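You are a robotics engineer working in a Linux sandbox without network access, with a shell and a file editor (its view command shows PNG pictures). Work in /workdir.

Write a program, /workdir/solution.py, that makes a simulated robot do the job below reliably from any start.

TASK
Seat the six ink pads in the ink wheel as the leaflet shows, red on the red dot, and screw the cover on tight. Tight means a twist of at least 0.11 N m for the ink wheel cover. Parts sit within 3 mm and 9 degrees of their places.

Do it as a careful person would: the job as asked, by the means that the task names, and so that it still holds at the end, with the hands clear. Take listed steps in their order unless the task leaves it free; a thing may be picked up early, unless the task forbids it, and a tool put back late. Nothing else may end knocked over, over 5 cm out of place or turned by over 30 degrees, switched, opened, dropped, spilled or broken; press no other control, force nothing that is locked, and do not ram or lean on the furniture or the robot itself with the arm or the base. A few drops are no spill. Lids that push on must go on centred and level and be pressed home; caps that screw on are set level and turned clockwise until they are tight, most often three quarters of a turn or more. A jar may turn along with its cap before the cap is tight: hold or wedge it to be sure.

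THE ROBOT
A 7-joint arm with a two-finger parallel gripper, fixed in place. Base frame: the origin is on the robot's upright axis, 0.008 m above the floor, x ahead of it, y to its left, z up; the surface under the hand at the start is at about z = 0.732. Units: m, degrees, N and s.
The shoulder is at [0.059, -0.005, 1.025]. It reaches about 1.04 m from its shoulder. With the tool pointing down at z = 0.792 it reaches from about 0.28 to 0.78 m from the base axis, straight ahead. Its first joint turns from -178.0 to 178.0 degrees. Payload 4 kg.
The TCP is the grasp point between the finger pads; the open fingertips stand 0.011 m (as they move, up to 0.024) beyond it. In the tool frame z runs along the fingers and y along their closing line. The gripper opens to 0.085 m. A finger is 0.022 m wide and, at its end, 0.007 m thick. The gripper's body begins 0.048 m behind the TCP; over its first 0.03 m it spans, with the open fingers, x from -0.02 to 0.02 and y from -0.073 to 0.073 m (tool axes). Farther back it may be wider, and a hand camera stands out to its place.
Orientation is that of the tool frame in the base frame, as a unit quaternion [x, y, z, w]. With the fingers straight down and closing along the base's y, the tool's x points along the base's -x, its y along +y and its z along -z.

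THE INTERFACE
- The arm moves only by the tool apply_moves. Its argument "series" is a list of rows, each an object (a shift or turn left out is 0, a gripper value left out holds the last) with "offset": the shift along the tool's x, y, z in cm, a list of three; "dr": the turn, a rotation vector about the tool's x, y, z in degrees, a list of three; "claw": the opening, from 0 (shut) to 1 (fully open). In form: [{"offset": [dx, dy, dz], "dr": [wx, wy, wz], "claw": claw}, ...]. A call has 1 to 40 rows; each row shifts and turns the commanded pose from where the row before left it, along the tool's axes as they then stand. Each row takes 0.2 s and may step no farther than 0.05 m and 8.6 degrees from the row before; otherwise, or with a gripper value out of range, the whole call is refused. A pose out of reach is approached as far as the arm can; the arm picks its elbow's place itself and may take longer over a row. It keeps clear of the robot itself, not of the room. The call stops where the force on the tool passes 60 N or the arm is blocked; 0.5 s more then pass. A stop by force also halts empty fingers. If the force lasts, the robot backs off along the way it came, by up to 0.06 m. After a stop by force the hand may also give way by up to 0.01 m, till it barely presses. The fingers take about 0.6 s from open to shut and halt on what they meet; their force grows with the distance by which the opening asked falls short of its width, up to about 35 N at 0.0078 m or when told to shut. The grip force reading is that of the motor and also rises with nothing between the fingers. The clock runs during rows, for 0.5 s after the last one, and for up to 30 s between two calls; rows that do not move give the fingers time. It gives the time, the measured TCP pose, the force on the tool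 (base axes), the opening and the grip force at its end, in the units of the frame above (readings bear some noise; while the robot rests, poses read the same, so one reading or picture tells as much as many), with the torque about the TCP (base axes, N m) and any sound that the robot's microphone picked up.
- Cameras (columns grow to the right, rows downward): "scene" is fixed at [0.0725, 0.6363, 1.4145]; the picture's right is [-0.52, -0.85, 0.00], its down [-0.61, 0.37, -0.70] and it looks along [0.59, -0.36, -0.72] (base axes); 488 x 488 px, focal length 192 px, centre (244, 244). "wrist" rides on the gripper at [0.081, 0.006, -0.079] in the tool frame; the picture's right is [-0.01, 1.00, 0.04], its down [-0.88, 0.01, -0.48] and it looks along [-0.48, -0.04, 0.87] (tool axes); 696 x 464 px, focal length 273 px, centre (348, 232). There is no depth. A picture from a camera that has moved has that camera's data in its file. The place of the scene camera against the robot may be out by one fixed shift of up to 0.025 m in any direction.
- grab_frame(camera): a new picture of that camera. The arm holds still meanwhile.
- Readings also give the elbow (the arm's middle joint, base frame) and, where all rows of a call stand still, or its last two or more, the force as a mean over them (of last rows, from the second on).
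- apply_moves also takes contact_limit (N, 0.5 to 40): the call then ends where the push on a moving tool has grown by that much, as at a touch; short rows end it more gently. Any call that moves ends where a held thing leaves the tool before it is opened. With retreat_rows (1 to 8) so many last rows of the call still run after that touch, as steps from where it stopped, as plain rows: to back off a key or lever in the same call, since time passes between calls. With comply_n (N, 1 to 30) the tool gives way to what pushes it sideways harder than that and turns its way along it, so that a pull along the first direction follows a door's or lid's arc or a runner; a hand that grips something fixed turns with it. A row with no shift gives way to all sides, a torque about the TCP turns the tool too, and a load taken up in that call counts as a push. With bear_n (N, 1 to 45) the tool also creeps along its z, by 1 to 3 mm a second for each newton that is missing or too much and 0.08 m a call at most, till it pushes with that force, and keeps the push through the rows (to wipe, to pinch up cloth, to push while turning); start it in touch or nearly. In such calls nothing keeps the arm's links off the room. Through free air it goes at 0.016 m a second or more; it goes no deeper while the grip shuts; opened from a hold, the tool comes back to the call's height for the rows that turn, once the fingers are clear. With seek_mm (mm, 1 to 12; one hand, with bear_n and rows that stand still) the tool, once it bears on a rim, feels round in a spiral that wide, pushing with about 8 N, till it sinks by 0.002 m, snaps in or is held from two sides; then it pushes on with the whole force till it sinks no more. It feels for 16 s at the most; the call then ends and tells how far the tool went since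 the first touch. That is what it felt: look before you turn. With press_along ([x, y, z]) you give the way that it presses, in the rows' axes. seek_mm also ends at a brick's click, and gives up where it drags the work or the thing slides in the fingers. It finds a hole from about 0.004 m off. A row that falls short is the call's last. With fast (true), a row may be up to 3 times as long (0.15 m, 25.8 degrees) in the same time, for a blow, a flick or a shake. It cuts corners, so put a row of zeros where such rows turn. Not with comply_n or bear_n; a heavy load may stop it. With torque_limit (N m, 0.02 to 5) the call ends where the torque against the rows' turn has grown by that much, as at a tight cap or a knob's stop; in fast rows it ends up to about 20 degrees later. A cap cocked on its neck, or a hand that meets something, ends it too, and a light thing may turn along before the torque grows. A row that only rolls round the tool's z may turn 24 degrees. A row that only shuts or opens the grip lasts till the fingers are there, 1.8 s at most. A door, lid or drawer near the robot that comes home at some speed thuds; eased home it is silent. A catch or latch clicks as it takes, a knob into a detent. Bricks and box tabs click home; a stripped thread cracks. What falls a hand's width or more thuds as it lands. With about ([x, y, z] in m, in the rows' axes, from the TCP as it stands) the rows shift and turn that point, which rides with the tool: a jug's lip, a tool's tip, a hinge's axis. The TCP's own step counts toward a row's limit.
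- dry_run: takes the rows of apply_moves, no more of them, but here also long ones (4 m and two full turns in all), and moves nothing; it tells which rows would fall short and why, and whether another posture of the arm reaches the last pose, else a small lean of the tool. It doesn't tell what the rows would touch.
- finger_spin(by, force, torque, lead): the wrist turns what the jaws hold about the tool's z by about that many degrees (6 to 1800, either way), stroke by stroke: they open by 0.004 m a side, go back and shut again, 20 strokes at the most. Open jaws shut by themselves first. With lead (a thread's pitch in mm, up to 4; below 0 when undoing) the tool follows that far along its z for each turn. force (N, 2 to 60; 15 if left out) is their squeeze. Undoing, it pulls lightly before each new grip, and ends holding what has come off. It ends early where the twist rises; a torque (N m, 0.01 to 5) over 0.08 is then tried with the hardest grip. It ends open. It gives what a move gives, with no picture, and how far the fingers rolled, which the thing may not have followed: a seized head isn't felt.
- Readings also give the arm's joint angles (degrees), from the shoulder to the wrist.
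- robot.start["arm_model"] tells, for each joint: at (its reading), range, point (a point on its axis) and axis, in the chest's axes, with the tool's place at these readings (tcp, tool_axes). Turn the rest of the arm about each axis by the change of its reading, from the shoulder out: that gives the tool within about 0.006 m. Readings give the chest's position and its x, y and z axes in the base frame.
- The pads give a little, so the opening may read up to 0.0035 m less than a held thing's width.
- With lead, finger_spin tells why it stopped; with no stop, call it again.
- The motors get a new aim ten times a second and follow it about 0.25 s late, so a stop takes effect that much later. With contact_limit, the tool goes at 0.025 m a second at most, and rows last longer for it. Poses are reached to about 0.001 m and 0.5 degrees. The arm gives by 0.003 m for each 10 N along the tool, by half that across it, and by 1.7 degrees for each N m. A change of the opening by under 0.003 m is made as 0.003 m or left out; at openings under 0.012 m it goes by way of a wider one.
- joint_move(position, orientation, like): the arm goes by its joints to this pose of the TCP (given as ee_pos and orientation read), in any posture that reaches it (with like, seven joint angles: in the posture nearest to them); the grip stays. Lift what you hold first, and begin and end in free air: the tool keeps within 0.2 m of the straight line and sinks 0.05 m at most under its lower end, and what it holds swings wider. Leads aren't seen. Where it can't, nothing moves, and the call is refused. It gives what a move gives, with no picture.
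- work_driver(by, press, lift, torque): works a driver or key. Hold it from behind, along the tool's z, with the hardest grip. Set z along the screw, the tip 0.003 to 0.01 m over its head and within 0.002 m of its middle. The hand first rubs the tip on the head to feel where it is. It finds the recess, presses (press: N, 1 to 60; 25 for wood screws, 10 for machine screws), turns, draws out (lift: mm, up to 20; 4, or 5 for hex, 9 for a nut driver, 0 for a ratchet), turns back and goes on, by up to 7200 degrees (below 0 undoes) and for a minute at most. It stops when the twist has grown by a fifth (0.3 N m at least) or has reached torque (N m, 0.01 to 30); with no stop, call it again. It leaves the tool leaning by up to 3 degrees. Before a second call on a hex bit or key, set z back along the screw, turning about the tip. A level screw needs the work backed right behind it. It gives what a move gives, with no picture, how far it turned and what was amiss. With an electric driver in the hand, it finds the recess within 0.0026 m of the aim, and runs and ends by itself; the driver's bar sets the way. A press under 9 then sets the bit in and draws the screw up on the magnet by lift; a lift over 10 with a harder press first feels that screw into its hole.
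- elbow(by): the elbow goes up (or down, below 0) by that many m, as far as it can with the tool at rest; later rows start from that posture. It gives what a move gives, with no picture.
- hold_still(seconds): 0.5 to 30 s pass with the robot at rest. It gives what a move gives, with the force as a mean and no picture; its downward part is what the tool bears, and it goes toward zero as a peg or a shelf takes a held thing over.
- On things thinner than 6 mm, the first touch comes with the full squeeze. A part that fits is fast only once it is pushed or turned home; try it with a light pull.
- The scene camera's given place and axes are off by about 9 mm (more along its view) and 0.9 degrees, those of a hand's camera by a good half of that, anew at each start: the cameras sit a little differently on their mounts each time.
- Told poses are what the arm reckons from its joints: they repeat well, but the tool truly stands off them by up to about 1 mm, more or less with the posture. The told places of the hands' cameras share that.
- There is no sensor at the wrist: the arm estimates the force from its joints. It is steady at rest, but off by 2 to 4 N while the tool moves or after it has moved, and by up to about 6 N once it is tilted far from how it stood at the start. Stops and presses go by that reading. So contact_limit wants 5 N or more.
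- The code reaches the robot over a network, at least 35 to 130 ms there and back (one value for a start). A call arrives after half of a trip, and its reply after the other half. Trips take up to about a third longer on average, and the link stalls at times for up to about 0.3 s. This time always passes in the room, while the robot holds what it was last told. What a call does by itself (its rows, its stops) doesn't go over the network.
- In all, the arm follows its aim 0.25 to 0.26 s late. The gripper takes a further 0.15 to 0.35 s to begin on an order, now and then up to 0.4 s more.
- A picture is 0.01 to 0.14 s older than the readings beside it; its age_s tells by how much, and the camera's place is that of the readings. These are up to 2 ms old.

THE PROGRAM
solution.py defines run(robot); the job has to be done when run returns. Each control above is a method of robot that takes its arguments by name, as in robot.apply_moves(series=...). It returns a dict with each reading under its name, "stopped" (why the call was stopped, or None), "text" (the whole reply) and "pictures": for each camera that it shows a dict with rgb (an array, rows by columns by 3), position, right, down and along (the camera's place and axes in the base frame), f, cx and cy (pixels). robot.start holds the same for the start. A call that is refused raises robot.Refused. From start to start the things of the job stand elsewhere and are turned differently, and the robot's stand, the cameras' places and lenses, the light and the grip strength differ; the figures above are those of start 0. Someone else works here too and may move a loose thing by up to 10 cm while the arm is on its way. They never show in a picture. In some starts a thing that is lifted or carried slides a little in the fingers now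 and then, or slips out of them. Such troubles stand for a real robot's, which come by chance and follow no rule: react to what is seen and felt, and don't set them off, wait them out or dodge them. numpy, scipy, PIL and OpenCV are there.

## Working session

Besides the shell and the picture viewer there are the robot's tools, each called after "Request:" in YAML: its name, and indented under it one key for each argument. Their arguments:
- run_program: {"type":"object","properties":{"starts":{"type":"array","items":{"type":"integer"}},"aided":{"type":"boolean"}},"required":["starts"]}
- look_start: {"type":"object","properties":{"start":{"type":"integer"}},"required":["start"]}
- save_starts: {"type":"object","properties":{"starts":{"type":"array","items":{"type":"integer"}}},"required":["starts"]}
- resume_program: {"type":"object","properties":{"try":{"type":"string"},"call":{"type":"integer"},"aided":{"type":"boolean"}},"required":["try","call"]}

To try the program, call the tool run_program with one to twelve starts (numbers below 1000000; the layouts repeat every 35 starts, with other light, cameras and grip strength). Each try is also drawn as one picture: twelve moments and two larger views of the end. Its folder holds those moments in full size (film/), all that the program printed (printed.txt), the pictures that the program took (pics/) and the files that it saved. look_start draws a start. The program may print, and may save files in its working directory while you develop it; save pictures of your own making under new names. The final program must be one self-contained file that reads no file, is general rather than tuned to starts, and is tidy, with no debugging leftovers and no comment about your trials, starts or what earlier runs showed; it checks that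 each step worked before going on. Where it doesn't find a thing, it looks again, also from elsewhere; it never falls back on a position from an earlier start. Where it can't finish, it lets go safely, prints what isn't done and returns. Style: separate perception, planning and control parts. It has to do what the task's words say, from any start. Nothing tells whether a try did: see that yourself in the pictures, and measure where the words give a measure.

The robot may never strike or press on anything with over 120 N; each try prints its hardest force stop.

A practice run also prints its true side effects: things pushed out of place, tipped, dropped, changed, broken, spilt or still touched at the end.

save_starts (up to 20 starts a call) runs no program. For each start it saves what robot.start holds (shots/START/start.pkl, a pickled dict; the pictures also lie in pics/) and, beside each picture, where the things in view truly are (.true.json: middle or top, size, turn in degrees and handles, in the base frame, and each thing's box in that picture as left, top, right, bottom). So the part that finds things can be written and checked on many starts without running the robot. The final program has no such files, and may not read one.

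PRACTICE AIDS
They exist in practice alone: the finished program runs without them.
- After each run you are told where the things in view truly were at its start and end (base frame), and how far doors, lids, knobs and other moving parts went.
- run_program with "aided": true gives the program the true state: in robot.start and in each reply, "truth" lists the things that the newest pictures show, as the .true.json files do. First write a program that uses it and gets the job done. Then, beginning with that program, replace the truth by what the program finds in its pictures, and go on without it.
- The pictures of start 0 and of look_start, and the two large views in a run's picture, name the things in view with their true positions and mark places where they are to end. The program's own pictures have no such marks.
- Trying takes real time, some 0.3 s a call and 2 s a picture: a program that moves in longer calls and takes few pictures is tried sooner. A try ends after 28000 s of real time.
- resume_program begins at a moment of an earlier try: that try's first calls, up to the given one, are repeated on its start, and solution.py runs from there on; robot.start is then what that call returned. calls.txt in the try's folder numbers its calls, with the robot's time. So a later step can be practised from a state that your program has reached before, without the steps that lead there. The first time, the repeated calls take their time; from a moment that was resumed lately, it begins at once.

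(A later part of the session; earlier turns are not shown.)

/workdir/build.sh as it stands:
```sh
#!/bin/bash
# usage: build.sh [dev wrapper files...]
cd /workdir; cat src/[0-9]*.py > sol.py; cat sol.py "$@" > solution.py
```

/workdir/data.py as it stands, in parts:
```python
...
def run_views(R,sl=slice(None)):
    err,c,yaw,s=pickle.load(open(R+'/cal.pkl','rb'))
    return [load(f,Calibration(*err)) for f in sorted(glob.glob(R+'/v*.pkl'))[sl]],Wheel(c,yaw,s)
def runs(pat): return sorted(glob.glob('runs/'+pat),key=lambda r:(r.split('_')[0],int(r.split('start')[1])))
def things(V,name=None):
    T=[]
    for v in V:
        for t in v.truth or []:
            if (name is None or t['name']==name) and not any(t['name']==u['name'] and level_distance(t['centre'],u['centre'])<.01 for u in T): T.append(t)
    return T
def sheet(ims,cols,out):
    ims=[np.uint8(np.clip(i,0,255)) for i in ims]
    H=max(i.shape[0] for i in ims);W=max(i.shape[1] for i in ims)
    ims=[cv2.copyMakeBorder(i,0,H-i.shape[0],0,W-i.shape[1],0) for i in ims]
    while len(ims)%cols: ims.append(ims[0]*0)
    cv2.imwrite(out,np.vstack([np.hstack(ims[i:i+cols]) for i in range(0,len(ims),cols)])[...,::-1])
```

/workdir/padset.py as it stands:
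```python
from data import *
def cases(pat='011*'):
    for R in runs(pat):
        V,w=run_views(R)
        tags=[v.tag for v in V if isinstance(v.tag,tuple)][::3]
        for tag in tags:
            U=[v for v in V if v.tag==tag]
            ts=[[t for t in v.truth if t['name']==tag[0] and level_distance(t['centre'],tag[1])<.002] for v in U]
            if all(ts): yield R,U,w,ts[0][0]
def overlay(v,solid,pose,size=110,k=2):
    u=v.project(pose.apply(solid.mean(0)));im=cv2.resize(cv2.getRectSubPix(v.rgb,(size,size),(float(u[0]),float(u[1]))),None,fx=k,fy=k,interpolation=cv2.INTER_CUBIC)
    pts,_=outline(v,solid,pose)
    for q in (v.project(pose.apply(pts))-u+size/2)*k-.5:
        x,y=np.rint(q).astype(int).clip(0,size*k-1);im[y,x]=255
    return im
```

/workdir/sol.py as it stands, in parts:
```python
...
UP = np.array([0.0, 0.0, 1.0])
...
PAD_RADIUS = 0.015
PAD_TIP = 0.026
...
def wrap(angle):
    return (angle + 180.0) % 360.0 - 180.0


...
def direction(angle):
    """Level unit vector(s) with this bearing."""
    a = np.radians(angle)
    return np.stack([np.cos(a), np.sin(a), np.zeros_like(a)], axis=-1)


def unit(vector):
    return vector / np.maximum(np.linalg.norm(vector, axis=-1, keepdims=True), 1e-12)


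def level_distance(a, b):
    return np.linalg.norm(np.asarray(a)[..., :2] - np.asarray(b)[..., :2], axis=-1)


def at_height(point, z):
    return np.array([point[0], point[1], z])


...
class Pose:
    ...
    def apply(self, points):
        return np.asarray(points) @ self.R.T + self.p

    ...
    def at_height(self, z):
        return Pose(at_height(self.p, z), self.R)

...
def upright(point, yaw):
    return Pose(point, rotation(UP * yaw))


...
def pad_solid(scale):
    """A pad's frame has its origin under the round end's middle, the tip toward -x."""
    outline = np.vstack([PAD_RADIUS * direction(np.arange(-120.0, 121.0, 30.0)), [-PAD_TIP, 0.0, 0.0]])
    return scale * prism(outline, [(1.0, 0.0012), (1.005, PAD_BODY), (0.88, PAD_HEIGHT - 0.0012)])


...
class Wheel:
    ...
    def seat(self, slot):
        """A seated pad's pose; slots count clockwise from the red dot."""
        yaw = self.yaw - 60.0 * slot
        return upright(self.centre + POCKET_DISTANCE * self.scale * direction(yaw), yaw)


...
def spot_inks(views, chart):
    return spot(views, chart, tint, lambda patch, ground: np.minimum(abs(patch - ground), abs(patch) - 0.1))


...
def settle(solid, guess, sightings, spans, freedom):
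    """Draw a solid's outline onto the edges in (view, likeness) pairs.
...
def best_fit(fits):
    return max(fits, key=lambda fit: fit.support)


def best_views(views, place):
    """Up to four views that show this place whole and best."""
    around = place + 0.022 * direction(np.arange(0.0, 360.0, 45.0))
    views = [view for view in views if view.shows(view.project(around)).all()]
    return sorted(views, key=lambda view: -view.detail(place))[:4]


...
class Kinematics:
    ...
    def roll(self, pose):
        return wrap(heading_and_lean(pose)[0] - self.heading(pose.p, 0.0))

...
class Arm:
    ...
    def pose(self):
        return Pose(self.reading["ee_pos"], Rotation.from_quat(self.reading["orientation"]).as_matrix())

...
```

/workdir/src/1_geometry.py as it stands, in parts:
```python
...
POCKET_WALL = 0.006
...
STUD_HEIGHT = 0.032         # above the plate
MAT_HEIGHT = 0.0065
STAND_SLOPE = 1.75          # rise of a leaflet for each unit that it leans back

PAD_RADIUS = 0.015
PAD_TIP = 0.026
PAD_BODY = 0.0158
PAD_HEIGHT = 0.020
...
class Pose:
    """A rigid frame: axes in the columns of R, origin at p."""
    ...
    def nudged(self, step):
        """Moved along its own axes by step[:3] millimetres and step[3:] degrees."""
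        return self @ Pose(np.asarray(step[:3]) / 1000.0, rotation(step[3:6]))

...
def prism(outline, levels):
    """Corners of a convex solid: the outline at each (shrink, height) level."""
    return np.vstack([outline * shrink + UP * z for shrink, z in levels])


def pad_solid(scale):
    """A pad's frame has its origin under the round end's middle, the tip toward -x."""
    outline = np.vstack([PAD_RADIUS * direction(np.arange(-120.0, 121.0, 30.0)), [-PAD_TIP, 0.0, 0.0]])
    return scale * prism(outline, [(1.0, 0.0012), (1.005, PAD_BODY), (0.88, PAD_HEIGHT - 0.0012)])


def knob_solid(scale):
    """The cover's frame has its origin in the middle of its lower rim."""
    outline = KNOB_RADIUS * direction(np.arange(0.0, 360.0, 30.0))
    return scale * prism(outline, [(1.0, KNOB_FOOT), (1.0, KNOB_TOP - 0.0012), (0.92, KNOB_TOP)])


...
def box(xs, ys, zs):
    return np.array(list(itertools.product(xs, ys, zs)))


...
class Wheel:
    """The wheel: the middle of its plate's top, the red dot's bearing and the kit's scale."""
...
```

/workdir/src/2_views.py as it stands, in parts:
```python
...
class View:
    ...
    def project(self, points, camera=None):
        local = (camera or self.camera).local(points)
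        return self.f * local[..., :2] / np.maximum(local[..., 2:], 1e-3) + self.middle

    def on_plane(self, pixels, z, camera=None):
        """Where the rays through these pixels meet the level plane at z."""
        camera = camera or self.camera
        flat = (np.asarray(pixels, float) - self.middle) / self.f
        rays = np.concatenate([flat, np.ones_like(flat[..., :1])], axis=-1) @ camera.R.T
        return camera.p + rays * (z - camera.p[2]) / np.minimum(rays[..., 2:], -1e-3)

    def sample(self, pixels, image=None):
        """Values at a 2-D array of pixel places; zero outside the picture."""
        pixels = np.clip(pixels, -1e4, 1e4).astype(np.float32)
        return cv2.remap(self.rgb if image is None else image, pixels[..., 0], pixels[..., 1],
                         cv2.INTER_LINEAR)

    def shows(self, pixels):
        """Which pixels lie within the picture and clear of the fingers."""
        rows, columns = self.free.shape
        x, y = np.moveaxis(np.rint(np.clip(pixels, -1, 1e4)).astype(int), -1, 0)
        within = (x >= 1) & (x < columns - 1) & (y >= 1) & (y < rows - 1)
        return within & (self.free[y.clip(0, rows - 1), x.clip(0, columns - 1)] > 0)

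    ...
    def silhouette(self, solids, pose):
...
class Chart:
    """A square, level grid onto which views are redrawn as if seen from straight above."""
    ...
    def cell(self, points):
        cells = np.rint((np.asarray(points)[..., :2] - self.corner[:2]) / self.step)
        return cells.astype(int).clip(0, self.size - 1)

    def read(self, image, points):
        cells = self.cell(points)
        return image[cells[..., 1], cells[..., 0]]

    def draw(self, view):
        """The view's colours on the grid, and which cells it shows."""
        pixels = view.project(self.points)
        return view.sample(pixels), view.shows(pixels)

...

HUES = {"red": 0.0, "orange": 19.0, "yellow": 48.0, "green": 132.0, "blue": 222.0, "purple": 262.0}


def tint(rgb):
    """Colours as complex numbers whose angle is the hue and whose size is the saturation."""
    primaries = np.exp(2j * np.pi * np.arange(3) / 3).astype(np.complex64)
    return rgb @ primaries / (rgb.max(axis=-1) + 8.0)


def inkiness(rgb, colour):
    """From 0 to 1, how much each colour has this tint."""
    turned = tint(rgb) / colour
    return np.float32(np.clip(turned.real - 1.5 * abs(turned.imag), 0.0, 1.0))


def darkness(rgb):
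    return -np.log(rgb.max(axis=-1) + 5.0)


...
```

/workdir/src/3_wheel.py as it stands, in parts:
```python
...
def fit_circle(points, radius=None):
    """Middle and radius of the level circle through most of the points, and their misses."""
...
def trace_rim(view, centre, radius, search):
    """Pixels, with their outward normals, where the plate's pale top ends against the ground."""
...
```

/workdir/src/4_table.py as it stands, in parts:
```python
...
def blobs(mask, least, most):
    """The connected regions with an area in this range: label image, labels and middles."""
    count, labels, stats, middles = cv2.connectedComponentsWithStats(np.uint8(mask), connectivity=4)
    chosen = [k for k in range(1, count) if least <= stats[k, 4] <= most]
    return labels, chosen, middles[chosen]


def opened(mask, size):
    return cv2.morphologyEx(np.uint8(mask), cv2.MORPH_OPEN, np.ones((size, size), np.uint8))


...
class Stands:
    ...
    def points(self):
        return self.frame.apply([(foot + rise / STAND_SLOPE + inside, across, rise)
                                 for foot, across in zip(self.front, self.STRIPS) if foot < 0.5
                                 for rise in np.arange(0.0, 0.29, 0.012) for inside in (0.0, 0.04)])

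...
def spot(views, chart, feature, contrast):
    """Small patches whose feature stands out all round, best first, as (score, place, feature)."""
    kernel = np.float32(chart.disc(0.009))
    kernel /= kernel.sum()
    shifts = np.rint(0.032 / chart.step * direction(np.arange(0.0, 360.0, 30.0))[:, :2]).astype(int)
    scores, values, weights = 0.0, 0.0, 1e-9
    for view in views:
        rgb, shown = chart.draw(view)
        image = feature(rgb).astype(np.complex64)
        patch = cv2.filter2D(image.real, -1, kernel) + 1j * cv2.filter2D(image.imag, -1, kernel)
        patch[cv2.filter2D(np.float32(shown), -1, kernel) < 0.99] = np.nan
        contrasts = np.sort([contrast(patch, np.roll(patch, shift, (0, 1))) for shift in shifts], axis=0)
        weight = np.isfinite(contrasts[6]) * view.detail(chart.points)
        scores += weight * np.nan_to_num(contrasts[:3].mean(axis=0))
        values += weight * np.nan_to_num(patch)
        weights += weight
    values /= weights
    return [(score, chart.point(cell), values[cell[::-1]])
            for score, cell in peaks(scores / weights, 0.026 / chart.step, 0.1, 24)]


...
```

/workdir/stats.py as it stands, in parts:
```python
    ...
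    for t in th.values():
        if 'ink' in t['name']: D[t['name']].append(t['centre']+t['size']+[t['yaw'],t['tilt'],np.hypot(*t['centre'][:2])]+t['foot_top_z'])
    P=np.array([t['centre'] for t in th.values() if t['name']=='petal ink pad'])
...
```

```bash
cd /workdir && cat > t.py <<'E'
from padset import *
np.set_printoptions(precision=2)
def cases10():
    for R in runs('010*'):
        V,w=run_views(R);PV=[v for v in V if v.tag=='petal ink pad']
        for i,t in enumerate(things(V[:4],'petal ink pad')): yield R,PV[2*i:2*i+2]+best_views(V[:7],np.array(t['centre']))[:1],w,t
rows=[]
for R,U,w,t in itertools.chain(cases(),cases10()):
    if 'pad' in t['name']:
        sc,p,col=min(spot_inks(U,Chart(at_height(t['centre'],w.mat_z+.009),.08,.002)),key=lambda c:level_distance(c[1],t['centre']))
        S=[(v,inkiness(v.rgb,col)) for v in U];so=pad_solid(w.scale);m=so.mean(0);so=so-m
        rough=[settle(so,upright(p,y),S,(9,6,4,2),(9,9,5,3,3,30)) for y in range(0,360,45)]
        rough=sorted(rough,key=lambda f:-f.support)[:2]
        f=best_fit(settle(so,f.pose,S,(4,3,2,1,1),(5,5,5,15,15,15)) for f in rough)
        l=best_fit(settle(so,upright(at_height(f.pose.p,z+m[2]),g.pose.yaw),S,(3,2,1,1),(5,5,.04,.001,.001,15)) for z in (w.mat_z,w.table_z) for g in (f,rough[0]))
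        rows.append([int(R.split('start')[1]),t['tilt'],f.pose.tilt,f.support,f.support-l.support,1000*(f.pose.p[2]-m[2]-w.table_z),wrap(l.pose.yaw-t['yaw']-90)])
rows=np.array(rows);fl=rows[rows[:,1]<2];tl=rows[rows[:,1]>2]
print(fl[np.argsort(-fl[:,4])[:8]]);print(fl.std(0));print(tl[np.argsort(tl[:,4])])
ims=[]
for pat,i in (('011_start19',0),('011_start19',-1),('011_start2',4),('011_start2',-1)):
    V,w=run_views(runs(pat)[0]);v=V[i];im=v.rgb*1.8;im[cv2.Canny(v.free*255,50,100)>0]=(255,0,0);ims.append(im[200:])
sheet(ims,2,'pics/a.png')
E
python t.py
```

```text
[[ 4.    0.    5.17  0.9   0.2  -1.19  0.57]
 [14.    0.    1.88  0.88  0.14 -1.31  0.44]
 [ 2.    0.    4.1   0.92  0.1   5.38 -0.41]
 [ 4.    0.    6.38  0.85  0.09  5.28 -1.03]
 [ 2.    0.    5.62  0.89  0.08 -2.01 -1.43]
 [20.    0.    3.11  0.9   0.08  5.11 -1.15]
 [12.    1.   19.47  0.71  0.08  5.   -1.49]
 [ 6.    0.    3.18  0.88  0.07 -1.2   0.13]]
[6.98 0.13 3.25 0.05 0.03 3.26 0.8 ]
[[ 4.   17.    5.43  0.85  0.05  1.64  0.06]
 [ 2.   12.   11.76  0.8   0.11  1.66  0.66]
 [11.   16.   14.    0.92  0.13  5.95  7.74]
 [11.   15.   11.49  0.91  0.14  3.04 -4.18]
 [ 9.   12.    7.68  0.93  0.16  2.11 -1.32]
 [ 2.   12.    9.77  0.79  0.16  3.05  2.01]
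 [15.   12.    9.21  0.88  0.18  3.9   2.24]
 [11.   20.    8.17  0.92  0.19  2.68 -3.69]
 [23.   20.   13.83  0.75  0.2   1.27 -0.41]
 [19.   19.   15.07  0.9   0.2   4.78  7.02]
 [17.   18.   12.98  0.86  0.21  3.48  0.74]
 [ 8.   15.   14.77  0.94  0.23  3.39  2.88]
 [18.   14.   13.34  0.79  0.23  2.24  3.21]
 [19.   11.   12.05  0.78  0.24  4.57  4.14]
 [ 9.   16.   11.23  0.9   0.26  3.75 -0.12]
 [18.   18.   15.66  0.95  0.27  3.51  0.55]
 [15.   13.   15.13  0.82  0.29  2.02 -0.36]
 [23.   10.   11.34  0.87  0.3   5.27 -4.16]
 [ 1.   14.   12.47  0.92  0.31  4.72 -2.26]
 [17.   19.   17.64  0.95  0.32  3.22  3.97]
 [ 9.   14.    9.98  0.8   0.35  3.37  3.16]
 [18.   16.   13.71  0.91  0.37  3.73 -1.51]
 [ 6.   17.   14.89  0.92  0.45  2.88 -2.48]]
```

View /workdir/pics/a.png

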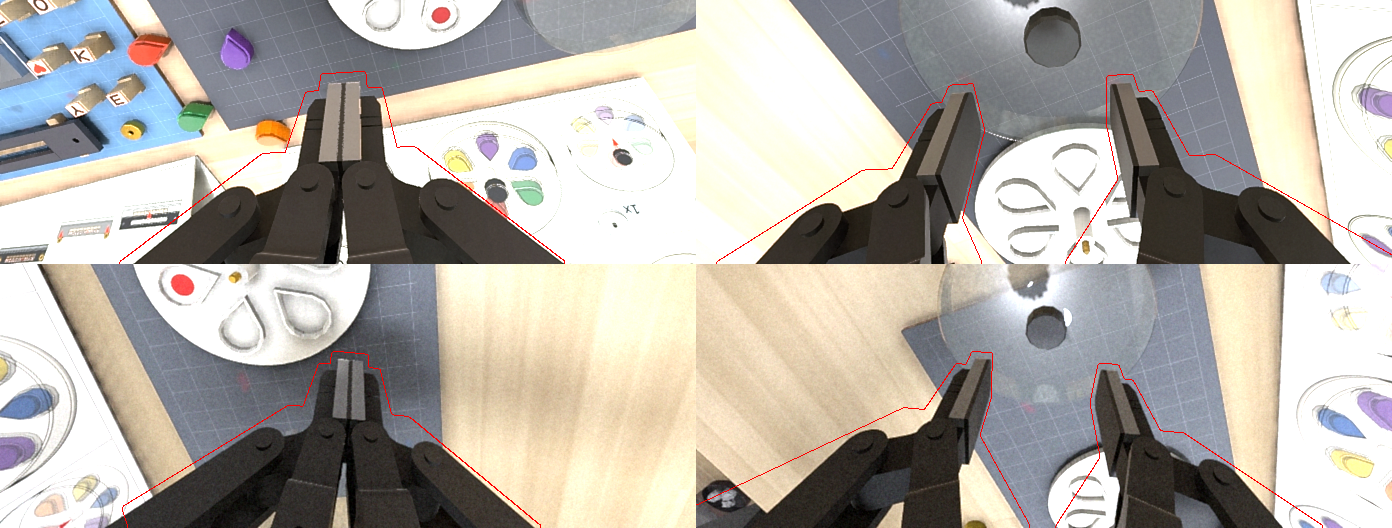

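```bash
cd /workdir && cat > t.py <<'E'
from padset import *
np.set_printoptions(precision=2)
o=np.vstack([PAD_RADIUS * direction(np.arange(-120.0, 121.0, 30.0)), [-PAD_TIP, 0.0, 0.0]])
e=np.roll(o,-1,0)-o;n=unit(np.cross(e,UP));mid=o+e/2
offs=np.arange(-2,6.1,.5)
for z in (.005,.006,.007):
  acc=[]
  for R in runs('011*'):
    V,w=run_views(R,slice(4,9))
    for v in V:
        for k in range(6):
            P=w.seat(k).apply(w.scale*(mid[:,None]+n[:,None]*offs[:,None]/1000+UP*z));px=v.project(P)
            L=np.log(v.sample(px).mean(2)+5);L[~v.shows(px).all(1)]=np.nan;acc.append(L-L.mean(1,keepdims=True))
  a=np.nanmean(acc,0)*100;print(z);print(offs);print(a[[0,1,2,3,8]].round(0))
E
python t.py
```

```text
0.005
[-2.  -1.5 -1.  -0.5  0.   0.5  1.   1.5  2.   2.5  3.   3.5  4.   4.5  5.   5.5  6. ]
[[ -0.  -2.  -5.  -8.  -9.  -8.  -4.  -2.   5.  15.  21.  15.  -1.  -9.  -7.  -2.   2.]
 [ -6. -10. -14. -17. -17. -11.  -6.  -4.   3.  14.  21.  18.   8.   3.   4.   6.   8.]
 [-14. -20. -24. -24. -18.  -8.  -5.  -3.   5.  15.  22.  20.  14.  10.   9.  10.  11.]
 [-20. -26. -29. -26. -15.  -7.  -6.  -3.   6.  17.  23.  22.  16.  12.  12.  12.  14.]
 [  5.   3.   1.  -1.  -2.  -2.  -2.   0.   9.  18.  19.   7. -12. -18. -14.  -8.  -4.]]
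0.006
[-2.  -1.5 -1.  -0.5  0.   0.5  1.   1.5  2.   2.5  3.   3.5  4.   4.5  5.   5.5  6. ]
[[ -1.  -4.  -7.  -9.  -9.  -7.  -5.  -3.   5.  18.  23.  19.   3. -10.  -8.  -4.  -0.]
 [-10. -13. -17. -18. -14.  -9.  -7.  -4.   6.  19.  23.  19.   6.   0.   3.   6.   8.]
 [-20. -24. -25. -20. -11.  -7.  -6.  -2.  11.  21.  23.  18.   8.   7.   8.   9.  11.]
 [-27. -30. -27. -18.  -9.  -7.  -7.  -1.  14.  22.  23.  17.   9.   9.  10.  11.  12.]
 [  5.   3.   0.  -1.  -1.  -1.  -3.  -2.   8.  20.  22.  14.  -9. -20. -16. -11.  -7.]]
0.007
[-2.  -1.5 -1.  -0.5  0.   0.5  1.   1.5  2.   2.5  3.   3.5  4.   4.5  5.   5.5  6. ]
[[ -3.  -6.  -8.  -9.  -8.  -7.  -6.  -4.   6.  18.  23.  20.   7.  -8.  -9.  -5.  -1.]
 [-12. -16. -17. -16. -12.  -9.  -7.  -2.  11.  21.  22.  17.   5.  -0.   2.   5.   8.]
 [-24. -25. -21. -15. -10.  -8.  -5.   3.  17.  21.  20.  12.   5.   5.   7.   8.  10.]
 [-30. -27. -21. -14. -10.  -9.  -5.   7.  19.  21.  17.   9.   6.   7.   8.   9.  11.]
 [  4.   2.  -0.  -1.  -1.  -2.  -4.  -4.   7.  18.  22.  17.  -0. -17. -18. -13.  -9.]]
```

```bash
cd /workdir && python - <<'E'
p='src/1_geometry.py';s=open(p).read()
old=s[s.index("def pad_solid"):s.index("def knob_solid")]
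new='''def pad_outline():
    """A pad's frame has its origin under the round end's middle, the tip toward -x."""
    return np.vstack([PAD_RADIUS * direction(np.arange(-120.0, 121.0, 30.0)), [-PAD_TIP, 0.0, 0.0]])


def pad_solid(scale):
    return scale * prism(pad_outline(), [(1.0, 0.0012), (1.005, PAD_BODY), (0.88, PAD_HEIGHT - 0.0012)])


'''
s=s.replace(old,new);open(p,'w').write(s)

p='src/3_wheel.py';s=open(p).read()
s+='''def pocket_walls():
    """Points just inside, on top of and just outside the six pockets' walls, in the wheel's frame."""
    corners = pad_outline()
    sides = np.roll(corners, -1, axis=0) - corners
    wall = np.array([[corner + share * side + gap * unit(np.cross(side, UP)) for gap in (0.0012, 0.003, 0.0048)]
                     for corner, side in zip(corners, sides)
                     for share in np.linspace(0.2, 0.8, int(np.linalg.norm(side) / 0.003))])
    return np.vstack([Wheel(UP * POCKET_WALL, 0.0, 1.0).seat(slot).apply(wall) for slot in range(6)])


def refind_wheel(view, wheel, search):
    """The wheel's place by its rim and pockets, within `search` of where it was; None if it's gone."""
    centre = wheel.centre
    for span in (search, 0.002):
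        pixels, _ = trace_rim(view, centre, wheel.radius, span)
        if len(pixels) < 25:
            return None
        centre, _, _ = fit_circle(view.on_plane(pixels, centre[2]), wheel.radius)
    walls, dark = wheel.scale * pocket_walls(), darkness(view.rgb)

    def match(pose):
        pixels = view.project(pose.apply(walls))
        ridge = (view.sample(pixels, dark) @ (0.5, -1.0, 0.5))[view.shows(pixels).all(axis=1)]
        return np.clip(ridge, -0.5, 0.5).sum()

    pose = max((upright(centre, wheel.yaw + turn) for turn in np.arange(-30.0, 30.0, 0.5)), key=match)
    for size in (0.5, 0.5, 0.25, 0.12):
        pose = max((pose.nudged((x, y, 0, 0, 0, turn)) for x, y, turn in box(*[(0, -size, size)] * 3)), key=match)
    return (replace(wheel, centre=pose.p, yaw=pose.yaw), match(pose), centre)


'''
open(p,'w').write(s)

p='src/4_table.py';s=open(p).read()
s+='''def find_clutter(views, place, wheel, pads):
    """Points on whatever stands on the other kit's blue board near this place, pads aside."""
    chart = Chart(at_height(place, wheel.mat_z + 0.002), 0.14, 0.002)
    blue, seen = np.zeros((2, chart.size, chart.size))
    for view in views:
        rgb, shown = chart.draw(view)
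        covered = view.silhouette([pad.apply(1.1 * pad_solid(wheel.scale)) for pad in pads], Pose())
        shown &= view.sample(view.project(chart.points), covered) == 0
        tints = tint(cv2.blur(rgb, (2, 2)))
        blue += shown & (abs(tints) > 0.18) & (abs(wrap(np.angle(tints, deg=True) - BOARD_HUE)) < 25)
        seen += shown
    labels, chosen, _ = blobs(opened(blue > 0.5 * seen, 5), 300, np.inf)
    if not chosen:
        return np.zeros((0, 3))
    board = np.zeros(blue.shape, np.uint8)
    cv2.fillConvexPoly(board, cv2.convexHull(cv2.findNonZero(np.uint8(np.isin(labels, chosen)))), 1)
    feet = chart.points[opened(board & (blue == 0) & (seen > 0), 4) > 0]
    return np.vstack([feet[k::4] + UP * rise for k, rise in enumerate(np.linspace(0.004, CLUTTER_HEIGHT, 4))])


'''
open(p,'w').write(s)
p='src/2_views.py';s=open(p).read()
s=s.replace('"purple": 262.0}\n','"purple": 262.0}\nBOARD_HUE = 210.0\n');open(p,'w').write(s)
p='src/1_geometry.py';s=open(p).read()
s=s.replace('MAT_HEIGHT = 0.0065\n','\nMAT_HEIGHT = 0.0065\nCLUTTER_HEIGHT = 0.032      # of the other kit\'s tallest parts\n');open(p,'w').write(s)
p='src/4_table.py';s=open(p).read()
s=s.replace("patch[cv2.filter2D(np.float32(shown), -1, kernel) < 0.99] = np.nan\n","patch[cv2.filter2D(np.float32(shown), -1, kernel) < 0.99] = np.nan\n        ground = np.pad(patch, reach, constant_values=np.nan)\n")
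s=s.replace("contrasts = np.sort([contrast(patch, np.roll(patch, shift, (0, 1))) for shift in shifts], axis=0)","contrasts = np.sort([contrast(patch, ground[y:y + chart.size, x:x + chart.size]) for x, y in shifts], axis=0)")
s=s.replace("    shifts = np.rint(0.032 / chart.step * direction(np.arange(0.0, 360.0, 30.0))[:, :2]).astype(int)","    reach = int(round(0.032 / chart.step))\n    shifts = reach + np.rint(reach * direction(np.arange(0.0, 360.0, 30.0))[:, :2]).astype(int)")
open(p,'w').write(s)
E
./build.sh; cat > t.py <<'E'
from padset import *
np.set_printoptions(precision=2)
rows=[];ims=[]
for R in runs('011*'):
    V,w=run_views(R)
    for v in V[4:9]:
        w2,m,c=refind_wheel(v,replace(w,centre=w.centre+[.004,-.003,0],yaw=w.yaw+7.2),.01)
        rows.append(np.r_[1000*(w2.centre-w.centre)[:2],wrap(w2.yaw-w.yaw),m,1000*(c-w.centre)[:2]])
    P=things(V[:13],'petal ink pad');B=[t for t in things(V) if 'block' in t['name'] or 'nut' in t['name']]
    t=min(P,key=lambda t:min(level_distance(t['centre'],b['centre']) for b in B))
    U=[v for v in V if v.tag==(t['name'],t['centre'])]
    PP=[upright(at_height(t['centre'],t['foot_top_z'][0])+.0055*direction(t['yaw']+90),t['yaw']+90) for t in P]
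    pts=find_clutter(V[:13]+U,t['centre'],w,PP)
    ch=Chart(at_height(t['centre'],w.mat_z),.14,.0009);im=ch.draw(V[12])[0]
    for c in ch.cell(pts): im[c[1],c[0]]=(255,0,0)
    for b in B:
        a,c=b['size'][0]/2,b['size'][1]/2;cv2.polylines(im,[ch.cell(upright(b['centre'],b['yaw']).apply([(-a,-c,0),(a,-c,0),(a,c,0),(-a,c,0)]))],True,(0,255,0))
    ims.append(im)
rows=np.array(rows);print(rows.mean(0),rows.std(0),abs(rows).max(0),rows[:,3].min())
sheet(ims,4,'pics/a.png')
E
python t.py
```

```text
[ 0.1  -0.01 -0.12 50.55  0.01  0.03] [0.24 0.24 0.11 7.89 0.14 0.19] [ 0.8   0.72  0.55 62.8   0.4   0.74] 28.00942873954773
```

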